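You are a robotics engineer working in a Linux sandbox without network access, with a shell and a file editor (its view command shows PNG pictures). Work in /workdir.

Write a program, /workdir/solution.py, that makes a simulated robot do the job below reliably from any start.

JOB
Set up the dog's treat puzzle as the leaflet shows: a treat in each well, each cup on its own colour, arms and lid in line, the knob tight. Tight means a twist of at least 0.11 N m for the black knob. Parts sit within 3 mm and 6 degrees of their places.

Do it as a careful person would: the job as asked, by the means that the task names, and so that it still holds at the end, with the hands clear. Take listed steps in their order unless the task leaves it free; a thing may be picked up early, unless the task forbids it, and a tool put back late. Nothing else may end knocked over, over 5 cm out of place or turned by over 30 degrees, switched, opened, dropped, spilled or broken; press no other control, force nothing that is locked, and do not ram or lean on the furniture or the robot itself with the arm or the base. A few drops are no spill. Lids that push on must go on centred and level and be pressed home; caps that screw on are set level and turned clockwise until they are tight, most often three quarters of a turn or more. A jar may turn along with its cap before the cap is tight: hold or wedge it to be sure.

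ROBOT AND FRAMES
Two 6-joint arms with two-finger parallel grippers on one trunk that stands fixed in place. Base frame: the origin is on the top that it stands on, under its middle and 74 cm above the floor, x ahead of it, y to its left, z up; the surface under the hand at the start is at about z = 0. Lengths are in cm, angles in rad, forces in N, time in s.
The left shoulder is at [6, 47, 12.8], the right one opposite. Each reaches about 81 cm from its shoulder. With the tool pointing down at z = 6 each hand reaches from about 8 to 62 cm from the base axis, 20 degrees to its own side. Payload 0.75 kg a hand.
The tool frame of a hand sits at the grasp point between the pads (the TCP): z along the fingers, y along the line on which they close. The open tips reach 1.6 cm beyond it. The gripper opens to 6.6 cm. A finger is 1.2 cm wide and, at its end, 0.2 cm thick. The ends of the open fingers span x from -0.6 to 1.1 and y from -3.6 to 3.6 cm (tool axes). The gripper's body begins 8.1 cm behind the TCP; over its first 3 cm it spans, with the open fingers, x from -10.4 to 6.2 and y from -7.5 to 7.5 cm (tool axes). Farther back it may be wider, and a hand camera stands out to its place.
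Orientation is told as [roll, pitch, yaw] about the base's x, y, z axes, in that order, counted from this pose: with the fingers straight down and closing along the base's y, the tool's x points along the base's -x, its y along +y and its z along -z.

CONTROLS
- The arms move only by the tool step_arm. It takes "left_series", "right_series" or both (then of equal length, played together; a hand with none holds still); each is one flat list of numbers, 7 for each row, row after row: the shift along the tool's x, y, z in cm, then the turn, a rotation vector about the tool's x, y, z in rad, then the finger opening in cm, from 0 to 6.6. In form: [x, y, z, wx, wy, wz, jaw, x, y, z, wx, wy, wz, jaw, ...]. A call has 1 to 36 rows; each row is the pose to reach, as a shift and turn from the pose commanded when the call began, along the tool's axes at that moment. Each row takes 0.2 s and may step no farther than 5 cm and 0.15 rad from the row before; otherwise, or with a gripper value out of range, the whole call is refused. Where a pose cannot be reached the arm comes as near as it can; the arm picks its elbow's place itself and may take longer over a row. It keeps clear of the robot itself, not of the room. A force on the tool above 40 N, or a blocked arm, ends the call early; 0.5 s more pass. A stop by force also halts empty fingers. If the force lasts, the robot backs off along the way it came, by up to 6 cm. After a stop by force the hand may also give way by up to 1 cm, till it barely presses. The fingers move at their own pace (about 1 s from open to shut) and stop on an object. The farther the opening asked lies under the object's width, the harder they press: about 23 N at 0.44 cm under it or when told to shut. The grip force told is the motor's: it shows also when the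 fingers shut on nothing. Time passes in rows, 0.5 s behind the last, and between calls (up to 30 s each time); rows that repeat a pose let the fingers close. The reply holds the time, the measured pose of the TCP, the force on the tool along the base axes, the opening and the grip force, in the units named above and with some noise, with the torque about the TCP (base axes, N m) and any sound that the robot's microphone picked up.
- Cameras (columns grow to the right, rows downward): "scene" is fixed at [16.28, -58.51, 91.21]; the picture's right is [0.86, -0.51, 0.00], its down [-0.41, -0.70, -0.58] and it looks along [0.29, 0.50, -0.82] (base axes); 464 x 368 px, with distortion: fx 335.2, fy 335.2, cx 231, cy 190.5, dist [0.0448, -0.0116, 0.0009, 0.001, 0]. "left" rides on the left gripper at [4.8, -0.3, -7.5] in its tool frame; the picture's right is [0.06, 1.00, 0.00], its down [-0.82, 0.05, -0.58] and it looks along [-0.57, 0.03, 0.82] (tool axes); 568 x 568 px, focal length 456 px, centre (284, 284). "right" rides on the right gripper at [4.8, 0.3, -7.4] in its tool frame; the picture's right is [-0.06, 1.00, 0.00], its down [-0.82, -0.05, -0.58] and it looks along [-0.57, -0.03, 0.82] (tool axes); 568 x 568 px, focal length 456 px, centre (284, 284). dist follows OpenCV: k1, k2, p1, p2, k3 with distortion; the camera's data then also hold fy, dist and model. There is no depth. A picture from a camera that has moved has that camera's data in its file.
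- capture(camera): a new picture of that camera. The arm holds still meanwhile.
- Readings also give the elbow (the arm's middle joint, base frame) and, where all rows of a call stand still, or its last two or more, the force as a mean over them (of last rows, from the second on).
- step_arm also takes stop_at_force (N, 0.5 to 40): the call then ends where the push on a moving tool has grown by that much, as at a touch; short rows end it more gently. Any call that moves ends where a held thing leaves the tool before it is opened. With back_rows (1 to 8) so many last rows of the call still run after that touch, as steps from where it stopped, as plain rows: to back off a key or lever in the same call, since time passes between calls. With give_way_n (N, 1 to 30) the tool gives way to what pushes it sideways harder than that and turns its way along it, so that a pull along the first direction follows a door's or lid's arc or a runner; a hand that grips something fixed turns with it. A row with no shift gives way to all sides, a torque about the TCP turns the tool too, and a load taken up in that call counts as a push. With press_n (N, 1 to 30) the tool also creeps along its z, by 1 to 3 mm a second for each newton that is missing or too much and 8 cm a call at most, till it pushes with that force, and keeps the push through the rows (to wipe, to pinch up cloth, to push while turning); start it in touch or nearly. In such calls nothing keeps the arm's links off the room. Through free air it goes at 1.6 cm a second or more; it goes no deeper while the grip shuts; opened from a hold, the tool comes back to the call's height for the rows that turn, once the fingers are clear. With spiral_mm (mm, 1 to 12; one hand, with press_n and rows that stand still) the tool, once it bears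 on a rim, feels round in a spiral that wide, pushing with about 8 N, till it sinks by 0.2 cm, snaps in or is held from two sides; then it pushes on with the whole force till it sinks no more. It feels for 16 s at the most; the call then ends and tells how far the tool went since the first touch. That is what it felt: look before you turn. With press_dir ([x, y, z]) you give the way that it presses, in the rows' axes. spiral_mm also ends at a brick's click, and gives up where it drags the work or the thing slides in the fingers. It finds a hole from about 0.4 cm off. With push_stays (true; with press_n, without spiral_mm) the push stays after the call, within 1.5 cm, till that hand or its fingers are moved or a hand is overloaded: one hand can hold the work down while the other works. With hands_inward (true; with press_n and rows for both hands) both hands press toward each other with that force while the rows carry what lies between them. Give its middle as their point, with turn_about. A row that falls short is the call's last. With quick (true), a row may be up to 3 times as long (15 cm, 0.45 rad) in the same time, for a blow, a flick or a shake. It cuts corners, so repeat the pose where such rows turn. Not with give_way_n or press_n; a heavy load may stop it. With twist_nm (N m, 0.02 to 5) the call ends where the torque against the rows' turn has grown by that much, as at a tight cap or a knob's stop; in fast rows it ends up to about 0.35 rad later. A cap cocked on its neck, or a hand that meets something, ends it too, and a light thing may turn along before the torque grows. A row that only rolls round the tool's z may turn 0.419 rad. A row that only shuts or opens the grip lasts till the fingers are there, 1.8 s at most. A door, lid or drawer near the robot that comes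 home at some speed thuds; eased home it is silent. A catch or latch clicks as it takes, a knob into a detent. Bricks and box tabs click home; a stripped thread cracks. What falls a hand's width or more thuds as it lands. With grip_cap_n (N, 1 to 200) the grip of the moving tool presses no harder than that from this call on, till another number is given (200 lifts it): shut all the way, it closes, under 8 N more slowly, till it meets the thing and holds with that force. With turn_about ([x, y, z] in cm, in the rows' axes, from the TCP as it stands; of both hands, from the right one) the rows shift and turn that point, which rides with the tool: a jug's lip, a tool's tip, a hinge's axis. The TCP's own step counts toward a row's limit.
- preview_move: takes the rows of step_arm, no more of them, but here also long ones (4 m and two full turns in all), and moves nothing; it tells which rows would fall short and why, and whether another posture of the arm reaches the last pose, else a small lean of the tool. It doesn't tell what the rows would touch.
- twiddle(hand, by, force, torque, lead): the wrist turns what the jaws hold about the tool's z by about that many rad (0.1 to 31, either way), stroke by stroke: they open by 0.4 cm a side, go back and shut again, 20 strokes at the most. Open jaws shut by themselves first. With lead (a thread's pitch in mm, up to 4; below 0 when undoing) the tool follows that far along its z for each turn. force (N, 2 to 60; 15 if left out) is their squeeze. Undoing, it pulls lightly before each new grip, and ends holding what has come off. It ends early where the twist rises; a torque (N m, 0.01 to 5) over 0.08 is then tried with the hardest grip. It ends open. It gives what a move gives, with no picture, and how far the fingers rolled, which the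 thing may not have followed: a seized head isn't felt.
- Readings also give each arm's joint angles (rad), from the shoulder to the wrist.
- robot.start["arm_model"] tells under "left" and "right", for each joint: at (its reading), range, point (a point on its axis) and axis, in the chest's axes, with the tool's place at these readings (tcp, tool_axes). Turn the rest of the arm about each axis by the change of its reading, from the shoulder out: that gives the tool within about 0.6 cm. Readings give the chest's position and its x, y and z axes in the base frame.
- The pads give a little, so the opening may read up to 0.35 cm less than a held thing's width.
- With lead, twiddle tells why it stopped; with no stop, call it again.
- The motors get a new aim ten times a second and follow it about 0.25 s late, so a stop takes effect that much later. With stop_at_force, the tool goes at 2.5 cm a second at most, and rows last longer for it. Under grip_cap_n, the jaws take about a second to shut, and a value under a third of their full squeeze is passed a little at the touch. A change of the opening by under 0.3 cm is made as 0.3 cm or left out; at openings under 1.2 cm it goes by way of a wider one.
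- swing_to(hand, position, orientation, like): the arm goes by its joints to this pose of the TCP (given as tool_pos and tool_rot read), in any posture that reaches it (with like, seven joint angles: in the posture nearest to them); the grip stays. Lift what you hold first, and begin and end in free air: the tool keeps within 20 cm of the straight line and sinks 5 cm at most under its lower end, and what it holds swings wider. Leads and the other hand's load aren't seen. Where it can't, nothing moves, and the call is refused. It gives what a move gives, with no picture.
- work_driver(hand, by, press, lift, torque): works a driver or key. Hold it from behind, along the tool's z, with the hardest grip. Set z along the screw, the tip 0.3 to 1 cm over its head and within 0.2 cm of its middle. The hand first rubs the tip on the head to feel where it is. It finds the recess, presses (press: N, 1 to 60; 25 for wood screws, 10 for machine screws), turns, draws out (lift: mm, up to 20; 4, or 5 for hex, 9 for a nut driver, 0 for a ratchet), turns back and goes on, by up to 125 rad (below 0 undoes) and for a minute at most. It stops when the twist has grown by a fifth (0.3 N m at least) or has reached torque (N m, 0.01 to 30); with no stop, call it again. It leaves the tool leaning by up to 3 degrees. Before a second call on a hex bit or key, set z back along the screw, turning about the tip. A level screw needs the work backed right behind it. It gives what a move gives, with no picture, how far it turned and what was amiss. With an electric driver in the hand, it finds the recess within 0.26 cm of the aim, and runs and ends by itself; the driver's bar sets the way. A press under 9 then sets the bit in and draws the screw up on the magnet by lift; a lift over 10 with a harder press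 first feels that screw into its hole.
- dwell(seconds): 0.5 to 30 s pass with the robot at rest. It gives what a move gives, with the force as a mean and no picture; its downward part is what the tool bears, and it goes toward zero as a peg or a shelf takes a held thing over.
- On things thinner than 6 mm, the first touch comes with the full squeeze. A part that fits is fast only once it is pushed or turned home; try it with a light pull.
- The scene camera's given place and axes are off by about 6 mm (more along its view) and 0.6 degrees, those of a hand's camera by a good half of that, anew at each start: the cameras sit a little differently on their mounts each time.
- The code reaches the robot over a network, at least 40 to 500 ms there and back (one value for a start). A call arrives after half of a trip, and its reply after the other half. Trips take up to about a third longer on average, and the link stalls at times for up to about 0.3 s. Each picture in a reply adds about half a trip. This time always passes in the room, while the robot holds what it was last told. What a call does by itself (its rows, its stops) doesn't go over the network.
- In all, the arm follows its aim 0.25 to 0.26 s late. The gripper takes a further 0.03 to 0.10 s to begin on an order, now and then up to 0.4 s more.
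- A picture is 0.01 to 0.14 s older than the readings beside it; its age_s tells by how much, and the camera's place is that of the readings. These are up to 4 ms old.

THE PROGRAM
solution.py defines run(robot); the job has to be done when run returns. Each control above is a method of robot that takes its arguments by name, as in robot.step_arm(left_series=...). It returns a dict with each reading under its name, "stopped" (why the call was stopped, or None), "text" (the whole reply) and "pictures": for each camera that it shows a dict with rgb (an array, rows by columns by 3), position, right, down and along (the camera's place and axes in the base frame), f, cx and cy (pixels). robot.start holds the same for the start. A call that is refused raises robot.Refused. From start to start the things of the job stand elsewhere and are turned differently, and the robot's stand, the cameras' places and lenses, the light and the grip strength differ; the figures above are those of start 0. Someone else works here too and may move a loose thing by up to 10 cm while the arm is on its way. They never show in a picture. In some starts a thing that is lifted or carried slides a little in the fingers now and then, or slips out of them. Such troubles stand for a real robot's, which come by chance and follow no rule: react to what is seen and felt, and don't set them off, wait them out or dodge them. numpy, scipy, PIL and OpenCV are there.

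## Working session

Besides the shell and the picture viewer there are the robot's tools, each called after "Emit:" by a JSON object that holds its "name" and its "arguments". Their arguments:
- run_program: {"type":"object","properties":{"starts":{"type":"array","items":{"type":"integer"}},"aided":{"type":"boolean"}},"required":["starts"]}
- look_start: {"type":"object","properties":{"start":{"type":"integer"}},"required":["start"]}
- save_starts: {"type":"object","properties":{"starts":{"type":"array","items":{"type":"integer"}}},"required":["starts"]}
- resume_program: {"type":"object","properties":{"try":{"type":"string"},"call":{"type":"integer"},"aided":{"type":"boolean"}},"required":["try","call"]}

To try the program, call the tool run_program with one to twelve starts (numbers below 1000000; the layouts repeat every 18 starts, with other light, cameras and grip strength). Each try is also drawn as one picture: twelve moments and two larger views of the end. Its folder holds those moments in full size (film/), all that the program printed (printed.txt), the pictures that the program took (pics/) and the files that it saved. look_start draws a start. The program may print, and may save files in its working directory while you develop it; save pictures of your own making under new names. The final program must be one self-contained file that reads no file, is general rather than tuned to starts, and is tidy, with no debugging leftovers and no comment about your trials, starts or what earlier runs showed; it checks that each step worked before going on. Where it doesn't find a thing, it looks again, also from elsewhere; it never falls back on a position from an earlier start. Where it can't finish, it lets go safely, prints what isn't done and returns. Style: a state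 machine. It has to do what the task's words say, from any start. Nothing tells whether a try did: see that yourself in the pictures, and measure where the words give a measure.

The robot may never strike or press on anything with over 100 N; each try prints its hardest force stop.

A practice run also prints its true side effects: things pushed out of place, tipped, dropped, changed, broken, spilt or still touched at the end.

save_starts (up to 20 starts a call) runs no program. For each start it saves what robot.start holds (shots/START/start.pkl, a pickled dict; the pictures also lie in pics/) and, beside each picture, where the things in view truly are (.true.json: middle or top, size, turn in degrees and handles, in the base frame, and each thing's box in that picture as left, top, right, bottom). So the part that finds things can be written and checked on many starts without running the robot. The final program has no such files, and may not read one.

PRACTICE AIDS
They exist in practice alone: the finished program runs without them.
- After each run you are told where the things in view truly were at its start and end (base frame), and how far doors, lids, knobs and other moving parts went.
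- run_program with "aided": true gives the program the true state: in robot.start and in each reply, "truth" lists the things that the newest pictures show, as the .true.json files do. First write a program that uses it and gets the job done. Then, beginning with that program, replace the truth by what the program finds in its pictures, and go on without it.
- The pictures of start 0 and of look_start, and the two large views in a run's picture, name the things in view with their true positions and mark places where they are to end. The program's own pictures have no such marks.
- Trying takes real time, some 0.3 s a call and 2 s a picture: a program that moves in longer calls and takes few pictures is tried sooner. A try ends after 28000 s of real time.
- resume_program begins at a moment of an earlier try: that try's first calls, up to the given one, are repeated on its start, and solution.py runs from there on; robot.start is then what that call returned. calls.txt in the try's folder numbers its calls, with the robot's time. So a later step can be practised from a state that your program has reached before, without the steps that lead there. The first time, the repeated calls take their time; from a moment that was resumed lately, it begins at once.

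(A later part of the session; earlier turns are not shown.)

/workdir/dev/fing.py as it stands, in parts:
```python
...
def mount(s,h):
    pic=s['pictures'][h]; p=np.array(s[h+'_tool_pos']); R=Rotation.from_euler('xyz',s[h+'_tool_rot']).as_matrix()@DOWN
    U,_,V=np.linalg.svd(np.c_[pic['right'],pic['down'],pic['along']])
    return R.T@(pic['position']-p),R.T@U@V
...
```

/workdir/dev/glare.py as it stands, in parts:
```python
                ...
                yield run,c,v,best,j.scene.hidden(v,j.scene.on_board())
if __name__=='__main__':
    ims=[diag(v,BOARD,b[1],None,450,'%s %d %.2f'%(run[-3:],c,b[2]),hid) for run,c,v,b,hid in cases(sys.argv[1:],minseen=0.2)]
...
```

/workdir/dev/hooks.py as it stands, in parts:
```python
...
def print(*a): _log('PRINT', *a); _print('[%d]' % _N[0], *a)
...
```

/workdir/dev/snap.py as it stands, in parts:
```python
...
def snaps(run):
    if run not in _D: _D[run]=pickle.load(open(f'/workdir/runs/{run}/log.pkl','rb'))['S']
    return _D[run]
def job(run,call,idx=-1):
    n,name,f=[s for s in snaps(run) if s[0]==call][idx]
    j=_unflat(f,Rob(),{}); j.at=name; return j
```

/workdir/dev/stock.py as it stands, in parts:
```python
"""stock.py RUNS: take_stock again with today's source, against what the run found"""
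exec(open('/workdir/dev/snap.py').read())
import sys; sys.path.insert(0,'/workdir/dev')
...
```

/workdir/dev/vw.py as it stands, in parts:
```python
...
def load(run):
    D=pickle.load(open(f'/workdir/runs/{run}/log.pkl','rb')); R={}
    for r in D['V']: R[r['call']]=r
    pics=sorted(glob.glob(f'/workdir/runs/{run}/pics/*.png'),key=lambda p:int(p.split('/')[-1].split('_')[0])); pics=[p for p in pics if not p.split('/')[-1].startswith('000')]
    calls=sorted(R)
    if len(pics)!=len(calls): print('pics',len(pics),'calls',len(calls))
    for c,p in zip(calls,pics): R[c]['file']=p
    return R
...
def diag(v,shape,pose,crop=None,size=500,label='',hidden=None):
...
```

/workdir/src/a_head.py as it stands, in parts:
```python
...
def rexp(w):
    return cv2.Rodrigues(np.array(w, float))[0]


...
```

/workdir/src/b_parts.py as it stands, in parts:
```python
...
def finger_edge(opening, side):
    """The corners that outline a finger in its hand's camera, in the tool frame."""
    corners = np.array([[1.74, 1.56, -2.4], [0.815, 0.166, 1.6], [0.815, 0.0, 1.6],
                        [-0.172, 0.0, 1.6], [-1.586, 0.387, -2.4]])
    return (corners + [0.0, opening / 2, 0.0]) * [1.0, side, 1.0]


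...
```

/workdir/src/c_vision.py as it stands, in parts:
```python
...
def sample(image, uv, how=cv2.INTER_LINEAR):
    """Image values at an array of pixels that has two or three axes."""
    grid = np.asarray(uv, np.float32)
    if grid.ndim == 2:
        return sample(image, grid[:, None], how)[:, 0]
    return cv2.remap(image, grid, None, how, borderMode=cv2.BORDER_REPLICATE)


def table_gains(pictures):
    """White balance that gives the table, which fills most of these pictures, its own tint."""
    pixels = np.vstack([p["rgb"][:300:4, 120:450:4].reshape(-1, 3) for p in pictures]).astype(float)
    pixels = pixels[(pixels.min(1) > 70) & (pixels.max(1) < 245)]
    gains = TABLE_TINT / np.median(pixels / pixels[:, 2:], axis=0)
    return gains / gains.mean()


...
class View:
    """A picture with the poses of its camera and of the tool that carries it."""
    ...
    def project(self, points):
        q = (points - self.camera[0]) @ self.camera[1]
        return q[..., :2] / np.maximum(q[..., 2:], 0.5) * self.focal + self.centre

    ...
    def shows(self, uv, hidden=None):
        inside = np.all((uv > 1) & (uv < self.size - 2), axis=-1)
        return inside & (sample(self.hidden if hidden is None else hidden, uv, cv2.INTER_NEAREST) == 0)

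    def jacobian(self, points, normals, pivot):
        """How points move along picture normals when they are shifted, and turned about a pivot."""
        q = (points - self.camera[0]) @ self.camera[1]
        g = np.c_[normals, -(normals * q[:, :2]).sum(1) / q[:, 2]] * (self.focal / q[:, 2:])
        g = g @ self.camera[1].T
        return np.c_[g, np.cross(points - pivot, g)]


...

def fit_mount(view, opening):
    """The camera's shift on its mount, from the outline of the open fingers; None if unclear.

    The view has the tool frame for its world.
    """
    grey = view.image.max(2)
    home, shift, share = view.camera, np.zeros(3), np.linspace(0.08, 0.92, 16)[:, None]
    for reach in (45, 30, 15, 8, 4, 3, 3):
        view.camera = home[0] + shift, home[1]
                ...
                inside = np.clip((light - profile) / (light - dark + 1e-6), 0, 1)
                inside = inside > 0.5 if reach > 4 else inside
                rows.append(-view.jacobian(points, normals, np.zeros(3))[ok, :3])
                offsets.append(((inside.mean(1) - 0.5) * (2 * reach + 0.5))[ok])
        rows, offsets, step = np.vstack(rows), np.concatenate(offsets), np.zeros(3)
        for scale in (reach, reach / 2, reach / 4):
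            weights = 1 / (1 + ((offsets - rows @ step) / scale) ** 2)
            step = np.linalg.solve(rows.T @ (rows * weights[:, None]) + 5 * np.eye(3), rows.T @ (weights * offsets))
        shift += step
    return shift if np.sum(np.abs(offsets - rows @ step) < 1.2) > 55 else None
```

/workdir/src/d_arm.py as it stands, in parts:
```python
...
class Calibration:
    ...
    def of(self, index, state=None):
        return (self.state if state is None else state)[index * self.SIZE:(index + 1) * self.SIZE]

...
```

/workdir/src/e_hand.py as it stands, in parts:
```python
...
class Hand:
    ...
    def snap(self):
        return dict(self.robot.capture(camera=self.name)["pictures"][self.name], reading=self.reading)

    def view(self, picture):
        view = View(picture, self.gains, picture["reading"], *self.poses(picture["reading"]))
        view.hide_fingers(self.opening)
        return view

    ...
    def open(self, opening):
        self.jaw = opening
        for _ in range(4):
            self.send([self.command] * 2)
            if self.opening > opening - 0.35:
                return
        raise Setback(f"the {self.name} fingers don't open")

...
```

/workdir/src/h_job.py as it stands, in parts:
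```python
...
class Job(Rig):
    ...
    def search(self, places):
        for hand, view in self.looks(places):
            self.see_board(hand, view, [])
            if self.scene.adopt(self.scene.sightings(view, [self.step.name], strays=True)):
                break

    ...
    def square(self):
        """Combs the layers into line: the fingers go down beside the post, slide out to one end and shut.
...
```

```bash
cd /workdir && awk '$1>=120 && $1<=165' runs/036_start134/log.txt | cut -c1-200 | head -90; python3 dev/vw.py 036_start137 | head -14
```

```text
 120     nudge z 2.75 miss [-0.07 -0.14 -0.04] ang 1.2 
 120   settle n=1 [-0.07 -0.14 -0.04] bias [-4.  0. -1. -2. -4. -0.]
 121     nudge z 1.55 miss [-0.03 -0.06  0.05] ang 1.0 
 121   settle n=1 [-0.03 -0.06  0.05] bias [-4. -0. -2. -4. -1. -0.]
 122   jaw (5.0,) 2.23 calls 1 tips 1.15
 124   load seen 0.63 match 1.00 d [-0.02  0.    0.02] [-0. -0. -0.] at [0.6  0.   2.39] open 2.23
 124 CARRY  
 127   load seen 0.63 match 1.00 d [ 0.   -0.    0.02] [-0. -0.  0.] at [ 0.61 -0.    2.4 ] open 2.23
 127   board right OK seen 0.09 match 1.00 tw [-0.03 -0.12 -0.02] [-0.   0.  -0.2] slack 0.068 [34.81  6.46] -17.8
 127   inspect orange arm seen 0.49 match 0.99 off [-0.03 -0.08 -0.1 ] yaw -0.5 +-0.1
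 127 LOWER  right yaw 6.91 tilt 0.36 along 0.0 cost 0.27 spot None
 128     nudge z 6.80 miss [-0.14 -0.02 -0.61] ang 0.8 
 129   load seen 0.63 match 1.00 d [ 0.01  0.   -0.01] [-0. -0.  0.] at [0.62 0.   2.4 ] open 2.23
 129   board right OK seen 0.10 match 1.00 tw [ 0.07 -0.01  0.02] [ 0.   0.1 -0.3] slack 0.034 [34.85  6.45] -17.9
 129   inspect orange arm seen 0.32 match 0.67 off [-0.03  0.04 -0.01] yaw 1.3 +-0.1
 130     nudge z 5.95 miss [-0.08 -0.06 -0.05] ang 0.5 
 130   settle n=1 [-0.08 -0.06 -0.05] bias [-5.  7.  1.  2. -2.  1.]
 130 INSERT  
 131     nudge z 5.24 miss [0.1  0.06 0.15] ang 0.1 T
 131   settle n=0 [0.1  0.06 0.15] bias [-5.  7.  1.  2. -2.  1.]
 131 RELEASE  
 132   jaw (3.1,) 3.13 calls 1 tips 5.45
 133 CHECK  
 134   board right OK seen 0.13 match 1.00 tw [-0.08 -0.04  0.01] [ 0.   0.1 -0.1] slack 0.028 [34.81  6.44] -17.9
 134   inspect orange arm seen 0.51 match 0.94 off [-0.05 -0.05 -0.09] yaw -0.3 +-0.1
 134   inspect treat seen 0.70 match 0.98 off [-0.42 -0.23 -0.02] yaw 0.0 +-6.3
 134 PRINT the treat doesn't sit in the orange arm
 134 RECOVER  
 136 NEXT_STEP  
 136 LOCATE treat in the orange arm 
 136 PLAN  
 136 APPROACH  right yaw 0.50 tilt 0.36 along 0.0 cost 0.00 spot None
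 139   refit treat seen 1.00 match 0.93 tw [-0.14 -0.16  0.08] [ 0. -0. -0.]
 139 GRASP  
 140     nudge z 3.36 miss [0.08 0.05 0.3 ] ang 0.6 
 141   refit treat seen 1.00 match 0.87 tw [-0.07 -0.04  0.04] [ 0. -0.  0.]
 142     nudge z 2.70 miss [ 0.11  0.1  -0.09] ang 0.5 
 142   settle n=1 [ 0.11  0.1  -0.09] bias [ 1.  1. -0. -8. -5.  6.]
 143     nudge z 1.50 miss [ 0.02 -0.02  0.03] ang 0.9 
 143   settle n=1 [ 0.02 -0.02  0.03] bias [  1.   1.  -1. -10.  -4.   6.]
 144   jaw (5.0,) 2.23 calls 1 tips 1.12
 146   load seen 0.60 match 0.97 d [-0.06  0.01 -0.  ] [-0. -0.  0.] at [0.54 0.01 2.4 ] open 2.23
 146 CARRY  
 149   load seen 0.67 match 1.00 d [ 0.1  -0.    0.26] [-0. -0. -0.] at [0.63 0.01 2.66] open 2.23
 149   board right OK seen 0.08 match 1.00 tw [-0.03 -0.04  0.02] [ 0.  0. -0.] slack 0.056 [34.79  6.43] -17.9
 149   inspect orange arm seen 0.44 match 0.96 off [-0.02 -0.03 -0.11] yaw -0.3 +-0.1
 149 LOWER  right yaw 6.91 tilt 0.36 along 0.0 cost 0.28 spot None
 150     nudge z 6.80 miss [-0.04 -0.07 -0.28] ang 0.5 
 151   load seen 0.67 match 0.82 d [ 0.01  0.   -0.02] [ 0. -0. -0.] at [0.65 0.01 2.65] open 2.23
 151   board right OK seen 0.10 match 1.00 tw [ 0.04 -0.03 -0.01] [-0.   0.1 -0.2] slack 0.034 [34.82  6.4 ] -18.0
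 151   inspect orange arm seen 0.31 match 0.90 off [ 0.01 -0.04 -0.06] yaw -0.2 +-0.1
 152     nudge z 5.95 miss [ 0.03 -0.06 -0.19] ang 0.6 
 152   settle n=1 [ 0.03 -0.06 -0.19] bias [ -2.  -0.  10.   1. -12.   3.]
 152 INSERT  
 153     nudge z 5.00 miss [ 0.05 -0.11 -0.29] ang 0.7 T
 154     nudge z 4.70 miss [ 0.07 -0.01 -0.15] ang 0.8 T
 154   settle n=0 [ 0.07 -0.01  0.15] bias [ -2.  -0.  10.   1. -12.   3.]
 154 RELEASE  
 155   jaw (3.1,) 3.13 calls 1 tips 5.65
 156 CHECK  
 157   board right OK seen 0.13 match 1.00 tw [-0.04 -0.   -0.01] [ 0. -0.  0.] slack 0.029 [34.8  6.4] -18.0
 157   inspect orange arm seen 0.50 match 0.90 off [-0.01  0.01 -0.05] yaw 0.1 +-0.1
 157   inspect treat seen 0.88 match 0.00 off [0.42 0.44 0.14] yaw 0.0 +-9.8
 159   board right OK seen 0.59 match 1.00 tw [-0.01  0.09 -0.06] [-0.  -0.1  0.1] slack 0.010 [34.8   6.46] -17.9
 159   inspect orange arm seen 0.70 match 0.88 off [ 0.02 -0.04  0.02] yaw -0.1 +-0.1
 159   inspect treat seen 1.00 match 0.00 off [-0.24 -0.26  0.03] yaw -0.0 +-13.0
 161   board right OK seen 0.46 match 1.00 tw [-0.13  0.01 -0.05] [-0.  -0.2  0.1] slack 0.021 [34.75  6.46] -17.9
 161   inspect orange arm seen 0.60 match 0.93 off [ 0.04 -0.04  0.02] yaw 0.0 +-0.1
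 161   inspect treat seen 1.00 match 0.00 off [-0.26 -0.29 -0.03] yaw -0.0 +-13.0
 163   board right OK seen 0.56 match 1.00 tw [ 0.04 -0.02 -0.02] [0.1 0.  0.1] slack 0.010 [34.78  6.46] -17.9
 163   inspect orange arm seen 0.77 match 0.95 off [ 0.04 -0.02 -0.01] yaw -0.1 +-0.1
 163   inspect treat seen 1.00 match 0.88 off [0.45 0.59 0.22] yaw -0.0 +-9.4
 163 PRINT the treat doesn't sit in the orange arm
 163 RECOVER  
 165 NEXT_STEP  
 165 LOCATE treat in the orange arm 
 165 PLAN  
 165 APPROACH  right yaw 0.31 tilt 0.36 along 0.0 cost 0.00 spot None
pics 208 calls 183
4 left [25.75 56.5  29.96] []
6 left [28.08 47.18 30.16] []
8 left [25.74 37.47 30.14] [('board', np.float64(1.0))]
10 left [20.06 29.81 30.13] [('board', np.float64(0.65)), ('board', np.float64(1.0))]
12 left [11.08 24.58 30.08] [('board', np.float64(1.0))]
26 left [25.77 56.54 29.96] [('board', np.float64(0.0))]
28 left [28.07 46.97 30.12] [('board', np.float64(0.0))]
30 left [25.85 37.46 30.13] [('board', np.float64(1.0))]
32 left [19.6  29.78 29.98] [('board', np.float64(1.0))]
34 left [10.78 25.54 30.14] [('board', np.float64(1.0))]
48 left [25.65 56.34 30.11] [('board', np.float64(0.0))]
50 left [28.02 47.02 30.12] [('board', np.float64(0.0))]
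52 left [25.87 37.53 30.12] [('board', np.float64(1.0))]
```

```bash
cd /workdir && ls runs/036_start137/pics | grep png | head -16; python3 - <<'E'
import cv2,glob,numpy as np
p=sorted(glob.glob('/workdir/runs/036_start137/pics/*.png'),key=lambda p:int(p.split('/')[-1].split('_')[0]))
p=[x for x in p if not x.split('/')[-1].startswith('000')][:10]
ims=[cv2.resize(cv2.imread(x),(300,300),interpolation=cv2.INTER_AREA) for x in p]
cv2.imwrite('/workdir/dev/v.png',np.vstack([np.hstack(ims[:5]),np.hstack(ims[5:])]))
E
```

```text
000_left.png
000_right.png
000_scene.png
006_left.png
008_left.png
010_left.png
013_left.png
015_left.png
019_right.png
021_right.png
024_right.png
026_right.png
028_right.png
032_left.png
034_left.png
037_left.png
```

View /workdir/dev/v.png

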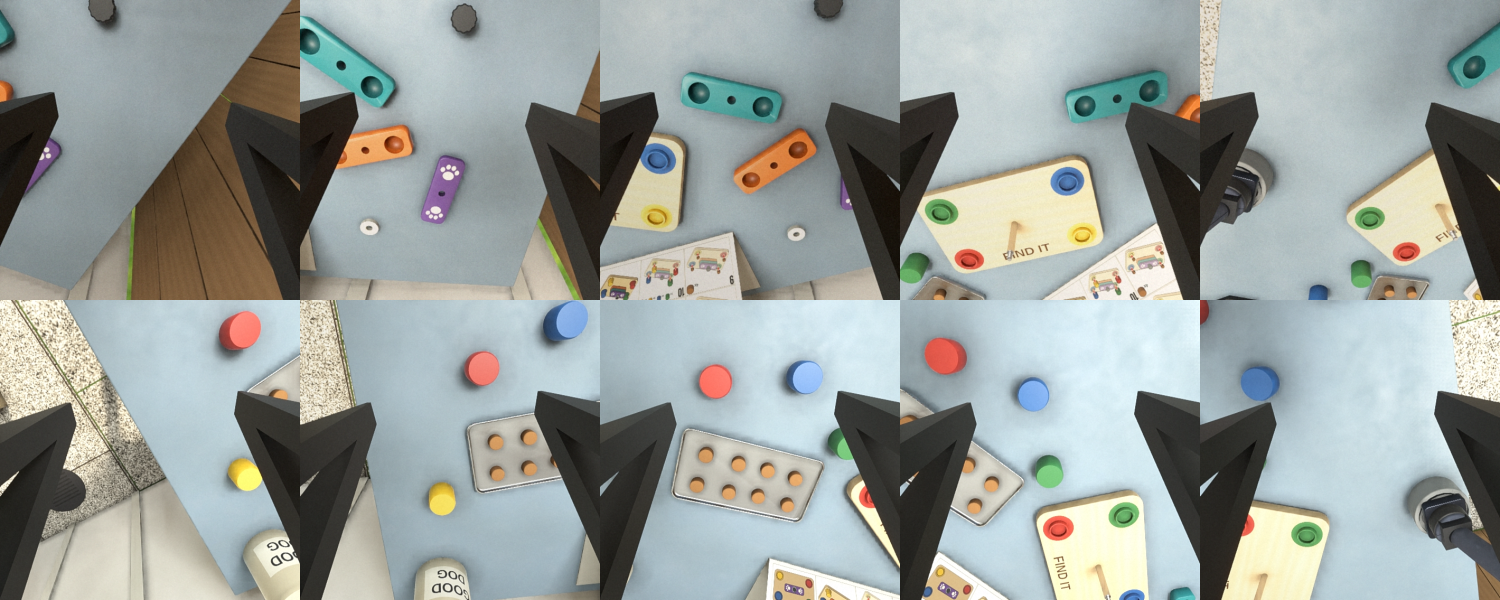

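```bash
cd /workdir/dev && cat > mount.py <<'E'
import sys,glob,json,cv2
exec(open('/workdir/dev/snap.py').read())
def survey_pics(run):
    p=sorted(glob.glob(f'/workdir/runs/{run}/pics/*.png'),key=lambda p:int(p.split('/')[-1].split('_')[0]))
    p=[x for x in p if not x.split('/')[-1].startswith('000')][:10]
    out={'left':[],'right':[]}
    for x in p:
        J=json.load(open(x[:-4]+'.json'))
        out['left' if 'left' in x else 'right'].append(dict(J,rgb=cv2.imread(x)[...,::-1].copy()))
    return out
if __name__=='__main__':
    run=sys.argv[1]
    j=job(run,snaps(run)[0][0],0)
    P=survey_pics(run)
    print({k:v for k,v in P['right'][0].items() if k!='rgb'})
    s=open('/workdir/src/c_vision.py').read()
    f=s[s.index('def fit_mount'):].replace("        shift += step\n","        shift += step\n        print(reach,len(offsets),shift,np.sum(np.abs(offsets - rows @ step) < 1.2))\n")
    exec(f)
    for h in j.hands:
        g=table_gains(P[h.name])
        for pic in P[h.name][1:3]:
            print(h.name,h.opening); fit_mount(View(pic,g,None,None,h.mount),h.opening)
E
python3 mount.py 036_start137
```

```text
{'position': [22.93, -54.91, 38.16], 'right': [0.4843, 0.8748, -0.0062], 'down': [0.8037, -0.4421, 0.3982], 'along': [0.3457, -0.1978, -0.9173], 'f': 456.3, 'cx': 284.0, 'cy': 284.0, 'age_s': 0.089}
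left 6.6
45 82 [-0.43  0.36  0.54] 42
30 80 [-0.43  0.36  0.57] 73
15 81 [-0.43  0.35  0.58] 80
8 77 [-0.43  0.36  0.58] 77
4 78 [-0.43  0.35  0.58] 78
3 80 [-0.43  0.35  0.58] 80
3 79 [-0.43  0.35  0.58] 79
left 6.6
45 77 [-0.44  0.38  0.6 ] 60
30 78 [-0.43  0.36  0.58] 75
15 82 [-0.43  0.35  0.58] 81
8 82 [-0.43  0.36  0.58] 82
4 82 [-0.43  0.36  0.58] 82
3 82 [-0.43  0.36  0.58] 82
3 82 [-0.43  0.36  0.58] 82
right 6.6
45 83 [-0.24 -0.32  0.02] 20
30 82 [-0.25 -0.31  0.02] 30
15 83 [-0.26 -0.3   0.04] 23
8 83 [-0.27 -0.3   0.04] 40
4 82 [-0.27 -0.3   0.05] 47
3 79 [-0.26 -0.3   0.06] 48
3 72 [-0.24 -0.29  0.07] 46
right 6.6
45 83 [-0.23 -0.29  0.  ] 36
30 82 [-0.26 -0.31  0.04] 38
15 84 [-0.27 -0.3   0.04] 47
8 84 [-0.27 -0.3   0.05] 42
4 85 [-0.26 -0.3   0.05] 49
3 81 [-0.26 -0.3   0.06] 50
3 76 [-0.24 -0.3   0.08] 48
```

```bash
cd /workdir/dev && cat > mount2.py <<'E'
import sys
sys.argv=sys.argv[:1]+sys.argv[1:]
__name__='x'
exec(open('/workdir/dev/mount.py').read())
def fit7(view, opening, prior):
    grey = view.image.max(2)
    home, st, share = view.camera, np.zeros(7), np.linspace(0.08, 0.92, 16)[:, None]
    for reach in (45, 30, 15, 8, 4, 3, 3):
        view.camera = home[0] + st[:3], rexp(st[3:6])@home[1]
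        rows, offsets, ids = [], [], []
        for side in (-1, 1):
            corners = finger_edge(opening+st[6], side)
            for k in (0, 2, 3):
                a, b = corners[k], corners[k + 1]
                points = a + share * (b - a)
                step = np.diff(view.project(np.array([a, b])), axis=0)[0]
                normals = np.tile(side * np.array([-step[1], step[0]]) / norm(step), (len(points), 1))
                steps = np.linspace(-reach, reach, 4 * reach + 1)
                line = view.project(points)[:, None] + steps[None, :, None] * normals[:, None]
                profile = sample(grey, line)
                dark, light = profile[:, :2].mean(1, keepdims=True), profile[:, -2:].mean(1, keepdims=True)
                ok = view.shows(line).all(1) & (dark[:, 0] < 0.55 * light[:, 0]) & (light[:, 0] > 70)
                inside = np.clip((light - profile) / (light - dark + 1e-6), 0, 1)
                inside = inside > 0.5 if reach > 4 else inside
                J=view.jacobian(points, normals, view.camera[0])[ok]
                rows.append(np.c_[-J,J[:,1]*side/2]); ids+= [side*(k+1)]*ok.sum()
                offsets.append(((inside.mean(1) - 0.5) * (2 * reach + 0.5))[ok])
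        rows, offsets, step = np.vstack(rows), np.concatenate(offsets), np.zeros(7)
        P=np.diag(1/np.square(prior))
        for scale in (reach, reach / 2, reach / 4):
            weights = 1 / (1 + ((offsets - rows @ step) / scale) ** 2)
            step = np.linalg.solve(rows.T @ (rows * weights[:, None]) + P, rows.T @ (weights * offsets)-P@st)
        st += step
    r=offsets-rows@step; ids=np.array(ids)
    return st,int(np.sum(np.abs(r)<1.2)),len(r),np.array([np.median(r[ids==i]) if (ids==i).any() else 9 for i in (-1,-3,-4,1,3,4)])
for run in sys.argv[1:]:
    j=job(run,snaps(run)[0][0],0); P=survey_pics(run)
    for h in j.hands:
        g=table_gains(P[h.name]); pic=P[h.name][2]
        for nm,pr in (('t  ',[2,2,2,1e-5,1e-5,1e-5,1e-4]),('t+o',[2,2,2,1e-5,1e-5,1e-5,1]),('t+r',[2,2,2,.01,.01,.01,1e-4])):
            st,n,m,r=fit7(View(pic,g,None,None,h.mount),6.6,pr)
            print(run[-3:],h.name[0],nm,st[:3],np.degrees(st[3:6]),'%.2f'%st[6],n,m,r)
E
python3 mount2.py 036_start137 036_start136 036_start138 036_start139
```

```text
Traceback (most recent call last):
  File "/workdir/dev/mount2.py", line 4, in <module>
    exec(open('/workdir/dev/mount.py').read())
    ~~~~^^^^^^^^^^^^^^^^^^^^^^^^^^^^^^^^^^^^^^
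  File "<string>", line 2, in <module>
  File "<string>", line 3, in <module>
  File "<string>", line 195, in <module>
AttributeError: 'NoneType' object has no attribute '__dict__'. Did you mean: '__dir__'?
```

```bash
cd /workdir && cat src/d_arm.py | sed -n 105,187p
```

```text
        middle = [0.0, np.interp(radius, [25, 60], [-1.0, -28.0]), 0.0, 0.0, 0.0, 0.0]
        band = [4.5, np.interp(radius, [25, 52], [7.0, 12.0]), 7.5, 3.0, 3.5, 4.5]
        return np.array(middle) / 1000, np.array(band) / 1000

    def lag(self, q, way):
        middle, band = self.usual(q)
        return middle + self.state[:6] + way * band * self.state[6:]

    def reset(self):
        self.state[:6], self.cov[:6], self.cov[:, :6] = 0.0, 0.0, 0.0
        self.cov[:6, :6] = np.diag(2 * self.SPREAD) ** 2

    def learn(self, start, q, aim, way):
        """Takes in a move from start to q, which drove the joints the given ways towards aim."""
        self.cov[:6, :6] += np.diag(self.SPREAD ** 2 * (0.01 + norm(q - start) ** 2))
        surprise = aim - q - self.lag(q, way)
        driven = (way != 0) & ((way * (q - start) > 0.002) | (way * surprise > 0))
        stretch = 0.04 / (self.arm.upper * np.sin(max(q[2] - self.arm.bend, 0.2) / 2))
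        play = stretch * np.array([0.0, -0.5, 1.0, 0.0, -0.5, 0.0])
        noise = (np.diag(self.SLIP ** 2) + np.outer(play, play))[np.ix_(driven, driven)]
        slope = np.c_[np.eye(6), np.diag(way * self.usual(q)[1])][driven]
        gain = self.cov @ slope.T @ np.linalg.inv(slope @ self.cov @ slope.T + noise)
        self.state += gain @ surprise[driven]
        self.state[6:] = np.clip(self.state[6:], 0.3, 2.5)
        self.cov -= gain @ slope @ self.cov


class Calibration:
    """Kalman filter over the errors of both arms and the pose of the board.

    Per arm: six joint offsets, two sags, the shift of its foot, and shift and turn of its camera.
    """

    SPREAD = np.r_[0.02, 0.012, 0.012, 0.05, 0.025, 0.05, 0.01, 0.01, 0.3, 0.3, 0.2, [0.04] * 3, [0.006] * 3]
    VIEW_NOISE = np.diag(np.square([0.04] * 3 + [0.002] * 3))
    BOARD_DRIFT = (0.05, 0.05, 0.002)
    SIZE = len(SPREAD)

    def __init__(self):
        self.state = np.zeros(2 * self.SIZE + 3)
        self.cov = np.diag(np.square(np.r_[self.SPREAD, self.SPREAD, 1.0, 1.0, 1.0]))
        self.board_has_moved = False

    def of(self, index, state=None):
        return (self.state if state is None else state)[index * self.SIZE:(index + 1) * self.SIZE]

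    @property
    def board(self):
        x, y, yaw = self.state[-3:]
        return upright(x, y, 0.0, yaw)

    def update(self, hand, view, fit, known):
        """Takes in a fit of the board, made about the view's tool point; False if it makes no sense."""
        pivot, camera = view.tool[0], view.camera
        weight = fit.information @ np.linalg.inv(np.eye(6) + self.VIEW_NOISE @ fit.information)

        def miss(state):
            x, y, yaw = state[-3:]
            expected = compose(camera, compose(invert(hand.poses(view.reading, state)[1]), upright(x, y, 0.0, yaw)))
            change = compose(fit.pose, invert(expected))
            return np.r_[apply(change, pivot) - pivot, rlog(change[1])]

        for has_moved in (False, True)[not known:]:
            prior, cov = self.state.copy(), self.cov.copy()
            if has_moved:
                prior[-3:] = *fit.pose[0][:2], heading(fit.pose[1])
            cov[-3:, -3:] += np.diag(np.square([5.0, 5.0, 0.3] if has_moved else self.BOARD_DRIFT))
            state, firmness = prior, np.linalg.inv(cov)
            for _ in range(2):
                residual = miss(state)
                slope = np.column_stack([(residual - miss(state + 1e-4 * e)) / 1e-4 for e in np.eye(len(state))])
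                cov = np.linalg.inv(firmness + slope.T @ weight @ slope)
                state = prior + cov @ slope.T @ weight @ (residual + slope @ (state - prior))
            residual = miss(state)
            strain = residual @ weight @ residual + (state - prior) @ firmness @ (state - prior)
            if strain < 50:
                self.board_has_moved |= known and has_moved
                self.state, self.cov = state, (cov + cov.T) / 2
                view.tool, view.camera = hand.poses(view.reading)
                return True
        return False
```

```bash
cd /workdir/dev && sed -i "s/^__name__='x'$//; s#exec(open('/workdir/dev/mount.py').read())#exec(open('/workdir/dev/mount.py').read().split('if __name__')[0])#" mount2.py && python3 mount2.py 036_start137 036_start136 036_start138 036_start139
```

```text
137 l t   [-0.43  0.36  0.58] [-0. -0.  0.] -0.00 82 82 [ 0.2  -0.26  0.22 -0.09  0.15 -0.23]
137 l t+o [-0.45  0.35  0.62] [-0. -0.  0.] -0.03 82 82 [ 0.17 -0.23  0.19 -0.15  0.19 -0.28]
137 l t+r [-0.42  0.3   0.59] [-0.29 -0.09 -0.16] -0.00 82 82 [ 0.1  -0.08  0.08 -0.08  0.02 -0.04]
137 r t   [-0.24 -0.3   0.08] [-0. -0.  0.] 0.00 48 76 [-0.14 -0.49  0.51  9.    1.44 -1.43]
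137 r t+o [-0.09 -0.29 -0.29] [-0. -0.  0.] 0.25 63 76 [ 0.09 -0.89  1.1   9.    0.95 -0.97]
137 r t+r [-0.23 -0.27  0.07] [-0.22 -0.3   0.57] -0.00 86 86 [ 0.04 -0.03  0.05  0.15 -0.1   0.15]
136 l t   [-0.24 -0.26  0.43] [ 0. -0. -0.] -0.00 82 82 [ 0.84  0.17 -0.05 -0.64 -0.3   0.31]
136 l t+o [-0.3  -0.25  0.56] [ 0. -0. -0.] -0.09 80 82 [ 0.48  0.26 -0.15 -0.84 -0.15  0.11]
136 l t+r [-0.22 -0.3   0.45] [-0.09 -0.19 -0.25] -0.00 82 82 [ 0.11 -0.08  0.14 -0.03 -0.    0.04]
136 r t   [-0.28  0.01  0.12] [-0. -0.  0.] -0.00 70 85 [-1.22 -0.53  0.37  1.32  0.47 -0.26]
136 r t+o [-0.38 -0.    0.32] [-0. -0.  0.] -0.14 75 83 [-1.87 -0.4   0.27  0.53  0.54 -0.32]
136 r t+r [-0.26  0.08  0.14] [ 0.15 -0.21  0.49] -0.00 85 85 [-0.07  0.03 -0.04  0.1  -0.07  0.08]
138 l t   [-0.74 -0.17  0.69] [ 0. -0. -0.] -0.00 75 80 [ 1.23  0.    0.11 -0.43 -0.18  0.19]
138 l t+o [-0.8  -0.17  0.83] [ 0. -0. -0.] -0.11 75 80 [ 0.74  0.1  -0.18 -0.78 -0.04  0.01]
138 l t+r [-0.7  -0.24  0.73] [-0.26 -0.46 -0.32] -0.00 80 80 [ 0.17 -0.07  0.12  0.1   0.    0.04]
138 r t   [-0.63  0.    0.51] [-0. -0.  0.] -0.00 80 82 [-0.28 -0.22  0.22  0.98  0.09 -0.01]
138 r t+o [-0.67  0.    0.6 ] [-0. -0.  0.] -0.07 80 82 [-0.6  -0.12  0.1   0.54  0.16 -0.19]
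138 r t+r [-0.57  0.03  0.55] [ 0.08 -0.52  0.18] -0.00 82 82 [-0.07 -0.02  0.04  0.21  0.01  0.04]
139 l t   [ 0.35 -0.1  -0.43] [-0. -0.  0.] 0.00 80 89 [-0.51 -0.71  0.74  0.54  0.52 -0.38]
139 l t+o [ 0.34 -0.1  -0.41] [-0. -0.  0.] -0.01 81 89 [-0.51 -0.69  0.74  0.48  0.55 -0.4 ]
139 l t+r [ 0.4  -0.19 -0.4 ] [-0.55 -0.34 -0.08] -0.00 89 89 [ 0.13 -0.11  0.16  0.03 -0.04  0.03]
139 r t   [-0.6   0.42  0.42] [-0.  0.  0.] -0.00 81 83 [-0.99 -0.57  0.49  0.76  0.44 -0.24]
139 r t+o [-0.65  0.41  0.55] [-0. -0.  0.] -0.10 79 83 [-1.2  -0.4   0.34  0.43  0.56 -0.32]
139 r t+r [-0.57  0.42  0.43] [-0.13 -0.19  0.21] 0.00 83 83 [-0.05  0.01 -0.03  0.06  0.02 -0.02]
```

```bash
cd /workdir/dev && cat > mount3.py <<'E'
exec(open('/workdir/dev/mount2.py').read().split('for run in sys.argv')[0])
A=[];B=[];S=[]
for run in sys.argv[1:]:
    j=job(run,snaps(run)[0][0],0); P=survey_pics(run); e=job(run,snaps(run)[-1][0])
    for h in j.hands:
        g=table_gains(P[h.name])
        r=[fit7(View(pic,g,None,None,h.mount),6.6,[2,2,2,.006,.006,.006,1e-4]) for pic in P[h.name]]
        ok=[x[0] for x in r if x[1]>55]
        st=np.median(ok,axis=0); k=e.calibration.of(h.index); sd=np.sqrt(e.calibration.of(h.index,np.diag(e.calibration.cov)))
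        A.append(st[3:6]);B.append(k[14:17]); S.append(st[:3]-e.hands[h.index].mount_shift-k[11:14])
        print(run[-3:],h.name[0],[x[1] for x in r],'fing',np.degrees(st[3:6]),'sd',np.degrees(np.std(ok,axis=0)[3:6]),'kalman',np.degrees(k[14:17]),np.degrees(sd[14:17]),'dshift',S[-1])
    _D.clear()
A=np.degrees(A);B=np.degrees(B)
print(A.mean(0),A.std(0),B.mean(0),B.std(0),[np.corrcoef(A[:,i],B[:,i])[0,1] for i in range(3)],np.mean(S,0),np.std(S,0))
E
python3 mount3.py $(ls ../runs | grep "^03[56]")
```

```text
120 l [53, 90, 90, 90, 87] fing [-0.11 -0.17 -0.41] sd [0.01 0.01 0.01] kalman [-0.02  0.03  0.08] [0.05 0.05 0.3 ] dshift [ 0.03 -0.05  0.01]
120 r [78, 84, 88, 87, 83] fing [0.15 0.12 0.03] sd [0.02 0.03 0.03] kalman [-0.24  0.39  0.21] [0.05 0.06 0.3 ] dshift [-0.01  0.06  0.02]
121 l [84, 78, 91, 84, 84] fing [ 0.1  -0.08 -0.59] sd [0.02 0.03 0.01] kalman [ 0.16 -0.12 -0.01] [0.05 0.03 0.28] dshift [-0.03 -0.04  0.01]
121 r [77, 85, 86, 85, 84] fing [ 0.2  -0.03  0.31] sd [0.01 0.03 0.02] kalman [ 0.15  0.04 -0.09] [0.06 0.07 0.3 ] dshift [-0.    0.05 -0.  ]
122 l [82, 89, 84, 85, 81] fing [-0.27 -0.14  0.  ] sd [0.02 0.02 0.02] kalman [-0.21 -0.11  0.16] [0.05 0.04 0.29] dshift [-0.   -0.02  0.02]
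122 r [79, 67, 83, 84, 82] fing [-0.15 -0.23  0.35] sd [0.04 0.07 0.02] kalman [-0.41  0.03  0.13] [0.06 0.07 0.31] dshift [0.02 0.04 0.03]
123 l [79, 60, 77, 82, 71] fing [-0.1  -0.23  0.  ] sd [0.17 0.05 0.16] kalman [ 0.14 -0.06 -0.07] [0.08 0.09 0.32] dshift [ 0.02 -0.03  0.02]
123 r [81, 87, 88, 88, 86] fing [ 0.13 -0.08  0.34] sd [0.04 0.01 0.02] kalman [ 0.05 -0.01 -0.09] [0.05 0.05 0.29] dshift [-0.02  0.04 -0.  ]
124 l [80, 87, 87, 89, 83] fing [-0.02 -0.22 -0.16] sd [0.02 0.02 0.02] kalman [ 0.07 -0.24  0.05] [0.04 0.04 0.29] dshift [-0.02 -0.01  0.03]
124 r [82, 85, 90, 88, 87] fing [ 0.15 -0.05  0.2 ] sd [0.03 0.04 0.02] kalman [ 0.15 -0.03 -0.14] [0.06 0.06 0.31] dshift [-0.03  0.03  0.04]
125 l [75, 67, 82, 82, 80] fing [ 0.08 -0.16 -0.37] sd [0.03 0.03 0.03] kalman [ 0.11  0.05 -0.  ] [0.1  0.1  0.32] dshift [ 0.02 -0.03  0.02]
125 r [81, 84, 86, 88, 79] fing [ 0.07 -0.38  0.33] sd [0.03 0.04 0.01] kalman [ 0.01 -0.48 -0.07] [0.04 0.04 0.29] dshift [-0.02  0.03  0.03]
126 l [92, 61, 87, 90, 84] fing [ 0.15 -0.16 -0.27] sd [0.36 0.21 0.61] kalman [ 0.17 -0.12 -0.  ] [0.06 0.06 0.3 ] dshift [-0.01 -0.01  0.03]
126 r [82, 85, 89, 86, 87] fing [ 0.07 -0.04  0.21] sd [0.02 0.02 0.01] kalman [-0.15  0.02  0.12] [0.05 0.03 0.29] dshift [-0.01  0.05  0.01]
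127 l [81, 48, 78, 85, 80] fing [-0.12 -0.01  0.08] sd [0.03 0.02 0.01] kalman [0.11 0.19 0.06] [0.08 0.09 0.31] dshift [-0.   -0.    0.01]
127 r [83, 81, 83, 84, 81] fing [ 0.24 -0.32  0.09] sd [0.02 0.05 0.02] kalman [ 0.13 -0.29 -0.11] [0.05 0.05 0.3 ] dshift [-0.01  0.01  0.03]
128 l [77, 73, 86, 89, 84] fing [-0.3  -0.41  0.48] sd [0.01 0.03 0.02] kalman [-0.1  -0.35  0.1 ] [0.05 0.04 0.29] dshift [-0.    0.01  0.05]
128 r [75, 82, 79, 81, 82] fing [-0.19 -0.11  0.11] sd [0.02 0.03 0.01] kalman [-0.49  0.01  0.21] [0.07 0.07 0.31] dshift [ 0.02  0.03 -0.  ]
129 l [86, 77, 91, 91, 89] fing [-0.17 -0.06 -0.33] sd [0.05 0.02 0.03] kalman [-0.1   0.14  0.1 ] [0.08 0.09 0.31] dshift [-0.02 -0.06  0.02]
129 r [76, 85, 82, 84, 83] fing [ 0.24 -0.19  0.03] sd [0.03 0.03 0.02] kalman [ 0.16 -0.07 -0.24] [0.04 0.04 0.29] dshift [-0.04 -0.01  0.06]
130 l [81, 75, 90, 74, 84] fing [-0.15  0.04  0.08] sd [0.03 0.03 0.02] kalman [-0.03  0.05 -0.06] [0.05 0.05 0.29] dshift [-0.03 -0.02 -0.02]
130 r [75, 77, 83, 83, 79] fing [ 0.15 -0.    0.15] sd [0.02 0.03 0.03] kalman [-0.07  0.19  0.17] [0.04 0.03 0.29] dshift [-0.01  0.06  0.02]
131 l [73, 84, 84, 83, 80] fing [-0.04 -0.13 -0.37] sd [0.01 0.01 0.01] kalman [ 0.09  0.13 -0.01] [0.05 0.05 0.3 ] dshift [-0.   -0.05  0.01]
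131 r [78, 64, 85, 85, 81] fing [0.09 0.06 0.27] sd [0.03 0.03 0.01] kalman [-0.06  0.15  0.03] [0.06 0.06 0.3 ] dshift [-0.02  0.05  0.01]
132 l [79, 77, 86, 83, 78] fing [-0.26 -0.39 -0.1 ] sd [0.03 0.04 0.02] kalman [-0.07 -0.36 -0.16] [0.05 0.04 0.3 ] dshift [-0.   -0.06 -0.  ]
132 r [79, 61, 87, 86, 81] fing [ 0.02 -0.02 -0.01] sd [0.05 0.09 0.29] kalman [-0.05  0.1  -0.03] [0.06 0.07 0.3 ] dshift [-0.04 -0.01 -0.  ]
133 l [64, 75, 86, 73, 83] fing [-0.06 -0.12 -0.09] sd [0.03 0.02 0.01] kalman [0.05 0.03 0.05] [0.06 0.06 0.3 ] dshift [ 0.   -0.01 -0.  ]
133 r [78, 84, 84, 86, 85] fing [ 0.26 -0.21  0.22] sd [0.04 0.03 0.03] kalman [ 0.28 -0.07 -0.31] [0.05 0.03 0.3 ] dshift [0.03 0.02 0.01]
134 l [40, 81, 81, 82, 76] fing [ 0.02 -0.13  0.11] sd [0. 0. 0.] kalman [ 0.41  0.21 -0.32] [0.04 0.04 0.29] dshift [ 0.03 -0.04 -0.01]
134 r [73, 75, 78, 81, 81] fing [-0.05 -0.27  0.38] sd [0.03 0.04 0.05] kalman [-0.39 -0.32  0.11] [0.04 0.04 0.3 ] dshift [-0.04  0.05  0.  ]
135 l [81, 58, 82, 79, 78] fing [-0.24 -0.21 -0.08] sd [0.13 0.06 0.2 ] kalman [-0.07 -0.08 -0.02] [0.08 0.1  0.32] dshift [ 0.   -0.04  0.02]
135 r [76, 82, 83, 82, 82] fing [ 0.05 -0.2   0.19] sd [0.02 0.02 0.02] kalman [-0.03 -0.01 -0.11] [0.04 0.03 0.3 ] dshift [0.01 0.   0.03]
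136 l [82, 71, 82, 83, 79] fing [-0.05 -0.15 -0.22] sd [0.03 0.01 0.01] kalman [ 0.1  -0.01 -0.06] [0.05 0.04 0.3 ] dshift [ 0.   -0.03  0.  ]
136 r [76, 84, 85, 82, 82] fing [ 0.07 -0.14  0.43] sd [0.02 0.02 0.02] kalman [-0.   -0.03 -0.13] [0.05 0.06 0.3 ] dshift [0.01 0.04 0.02]
137 l [78, 78, 82, 82, 76] fing [-0.25 -0.09 -0.12] sd [0.02 0.02 0.01] kalman [-0.09  0.12  0.09] [0.04 0.04 0.3 ] dshift [ 0.01 -0.02  0.  ]
137 r [76, 80, 86, 83, 86] fing [-0.24 -0.22  0.55] sd [0.02 0.04 0.02] kalman [-0.43 -0.05  0.1 ] [0.06 0.08 0.31] dshift [0.02 0.03 0.04]
138 l [68, 78, 80, 78, 77] fing [-0.19 -0.35 -0.28] sd [0.01 0.01 0.02] kalman [-0.13 -0.17  0.12] [0.05 0.05 0.31] dshift [ 0.03 -0.03  0.02]
138 r [75, 80, 82, 81, 82] fing [ 0.06 -0.4   0.16] sd [0.01 0.01 0.01] kalman [-0.31 -0.37  0.24] [0.05 0.06 0.31] dshift [-0.    0.06  0.04]
139 l [80, 76, 89, 74, 83] fing [-0.4  -0.22  0.03] sd [0.03 0.02 0.02] kalman [-0.38 -0.28  0.24] [0.05 0.03 0.29] dshift [-0.01 -0.02  0.01]
139 r [77, 78, 83, 79, 80] fing [-0.12 -0.14  0.21] sd [0.03 0.03 0.02] kalman [-0.24  0.08 -0.02] [0.05 0.06 0.31] dshift [ 0.02  0.   -0.  ]
140 l [74, 85, 83, 85, 78] fing [-0.05 -0.2  -0.12] sd [0.04 0.04 0.02] kalman [ 0.1  -0.13  0.02] [0.04 0.03 0.29] dshift [ 0.   -0.03  0.01]
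140 r [79, 76, 85, 85, 83] fing [ 0.4 -0.1  0. ] sd [0.02 0.03 0.03] kalman [ 0.13  0.14 -0.01] [0.06 0.07 0.31] dshift [ 0.02  0.06 -0.  ]
141 l [79, 57, 75, 84, 80] fing [-0.11 -0.18 -0.17] sd [0.03 0.05 0.16] kalman [ 0.21  0.   -0.05] [0.07 0.08 0.32] dshift [ 0.03 -0.05  0.03]
141 r [77, 86, 86, 87, 85] fing [ 0.27 -0.17  0.17] sd [0.02 0.02 0.01] kalman [ 0.21  0.02 -0.18] [0.05 0.05 0.29] dshift [0.02 0.03 0.01]
142 l [80, 79, 86, 87, 80] fing [-0.31 -0.24 -0.02] sd [0.03 0.02 0.02] kalman [-0.23 -0.19  0.12] [0.04 0.03 0.29] dshift [ 0.01 -0.03  0.02]
142 r [73, 78, 86, 83, 81] fing [ 0.41  0.07 -0.13] sd [0.02 0.05 0.03] kalman [ 0.42  0.21 -0.29] [0.06 0.06 0.3 ] dshift [-0.02  0.01  0.02]
143 l [76, 67, 82, 83, 78] fing [ 0.11 -0.08 -0.4 ] sd [0.01 0.02 0.02] kalman [ 0.21  0.06 -0.03] [0.09 0.1  0.32] dshift [ 0.02 -0.03  0.02]
143 r [78, 82, 84, 87, 83] fing [0.29 0.07 0.  ] sd [0.03 0.02 0.03] kalman [ 0.21  0.21 -0.15] [0.04 0.04 0.29] dshift [-0.02  0.01 -0.02]
[-0.   -0.15  0.03] [0.19 0.12 0.25] [-0.01 -0.03 -0.  ] [0.21 0.18 0.14] [np.float64(0.6135445864427908), np.float64(0.8587236316663472), np.float64(-0.01828497838206097)] [-0.    0.    0.01] [0.02 0.04 0.02]
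```

```bash
cd /workdir && python3 - <<'E'
import re,glob,numpy as np
rows=[]
for f in sorted(glob.glob('runs/03[56]_*/log.txt')):
    where=None; st=None
    for l in open(f):
        m=re.search(r'LOCATE treat (.*)',l)
        if m: where=m.group(1).strip()
        m=re.search(r'inspect treat seen ([\d.]+) match ([\d.]+) off \[(.*?)\]',l)
        if m and float(m.group(2))>0.6:
            o=np.array(m.group(3).split(),float); rows.append((f[5:17],l.split()[0],where,np.hypot(*o[:2]),o))
for kind in ('arm','well'):
    r=np.array([x[3] for x in rows if x[2].endswith(kind) and '134' not in x[0]]); print(kind,len(r),np.percentile(r,[50,75,90,95,100]).round(2),(r>0.3).sum())
for x in rows:
    if x[3]>0.27: print(x)
E
ls runs/036_start135; ls shots | head -3; cat shots/*/pics/000_scene.true.json 2>/dev/null | head -c 1500
```

```text
arm 92 [0.11 0.16 0.22 0.27 0.39] 4
well 92 [0.12 0.18 0.27 0.28 0.32] 3
('035_start121', '138', 'in the orange arm', np.float64(0.3313608305156178), array([-0.33, -0.03, -0.  ]))
('035_start121', '493', 'in the blue well', np.float64(0.2785677655436824), array([-0.26,  0.1 ,  0.04]))
('035_start123', '423', 'in the yellow well', np.float64(0.27658633371878666), array([-0.27,  0.06,  0.02]))
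('035_start124', '455', 'in the red well', np.float64(0.28178005607210743), array([ 0.25, -0.13,  0.06]))
('035_start128', '123', 'in the orange arm', np.float64(0.3178049716414141), array([0.31, 0.07, 0.03]))
('035_start128', '394', 'in the red well', np.float64(0.29), array([ 0.21, -0.2 ,  0.06]))
('035_start131', '432', 'in the yellow well', np.float64(0.31827660925679097), array([-0.22, -0.23,  0.07]))
('036_start132', '455', 'in the blue well', np.float64(0.31764760348537185), array([-0.28,  0.15,  0.1 ]))
('036_start133', '127', 'in the orange arm', np.float64(0.33241540277189324), array([ 0.33,  0.04, -0.11]))
('036_start134', '134', 'in the orange arm', np.float64(0.47885279575251516), array([-0.42, -0.23, -0.02]))
('036_start134', '163', 'in the orange arm', np.float64(0.7420242583635659), array([0.45, 0.59, 0.22]))
('036_start134', '625', 'in the orange arm', np.float64(0.48373546489791297), array([0.06, 0.48, 0.16]))
('036_start134', '732', 'in the orange arm', np.float64(0.5682429058070149), array([0.27, 0.5 , 0.16]))
('036_start134', '793', 'in the orange arm', np.float64(0.61400325732035), array([0.07, 0.61, 0.19]))
('036_start136', '435', 'in the red well', np.float64(0.2707397274136177), array([-0.02, -0.27,  0.08]))
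('036_start136', '456', 'in the yellow well', np.float64(0.28861739379323625), array([ 0.07, -0.28,  0.04]))
('036_start137', '533', 'in the yellow well', np.float64(0.27018512172212594), array([-0.01,  0.27, -0.  ]))
('036_start138', '129', 'in the orange arm', np.float64(0.2830194339616981), array([ 0.24, -0.15, -0.01]))
('036_start140', '232', 'in the teal arm', np.float64(0.38639358172723315), array([-0.07,  0.38,  0.01]))
('036_start142', '409', 'in the red well', np.float64(0.304138126514911), array([ 0.14, -0.27,  0.08]))
('036_start143', '467', 'in the green well', np.float64(0.28071337695236404), array([-0.28,  0.02,  0.06]))
calls.txt
film
film.png
log.pkl
log.txt
pics
printed.txt
solution.py
0
1
10
{"time_s": 0.0, "things": [{"name": "puzzle board", "centre": [39.9, -3.3, 5.2], "size": [31.0, 20.0, 10.3], "yaw": -89.0, "tilt": 0, "foot_top_z": [0.0, 10.3], "box": [164, 165, 260, 254]}, {"name": "red puzzle cup", "centre": [18.7, -11.1, 1.9], "size": [4.7, 4.7, 3.8], "yaw": 32.0, "tilt": 0, "foot_top_z": [0.0, 3.8], "box": [148, 242, 162, 261]}, {"name": "yellow puzzle cup", "centre": [70.4, -34.1, 1.9], "size": [4.7, 4.7, 3.8], "yaw": 169.0, "tilt": 0, "foot_top_z": [0.0, 3.8], "box": [339, 225, 358, 245]}, {"name": "blue puzzle cup", "centre": [20.4, -31.6, 1.9], "size": [4.7, 4.7, 3.8], "yaw": -76.0, "tilt": 0, "foot_top_z": [0.0, 3.8], "box": [184, 301, 203, 324]}, {"name": "green puzzle cup", "centre": [31.0, -28.9, 1.9], "size": [4.7, 4.7, 3.8], "yaw": -37.0, "tilt": 0, "foot_top_z": [0.0, 3.8], "box": [216, 273, 233, 294]}, {"name": "white spacer", "centre": [25.1, 37.0, 0.5], "size": [3.6, 3.6, 0.9], "yaw": -103.0, "tilt": 0, "foot_top_z": [0.0, 0.9], "box": [119, 138, 130, 146]}, {"name": "orange puzzle arm", "centre": [21.5, 20.1, 1.2], "size": [14.4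, 4.8, 2.3], "yaw": 86.0, "tilt": 0, "foot_top_z": [0.0, 2.3], "box": [117, 158, 144, 195]}, {"name": "teal puzzle arm", "centre": [32.5, 25.7, 1.2], "size": [14.4, 4.8, 2.3], "yaw": -122.0, "tilt": 0, "foot_top_z": [0.0, 2.3], "box": [144, 157, 158, 172]}, {"name": "purple puzzle lid", "centre": [51.6, 37.0, 0.6], "size": [14.4, 4.8, 1.2], "yaw": 64.0, "tilt": 0, "foot_top_z": [0.0, 1.2], "box": [183, 104, 195, 119
```

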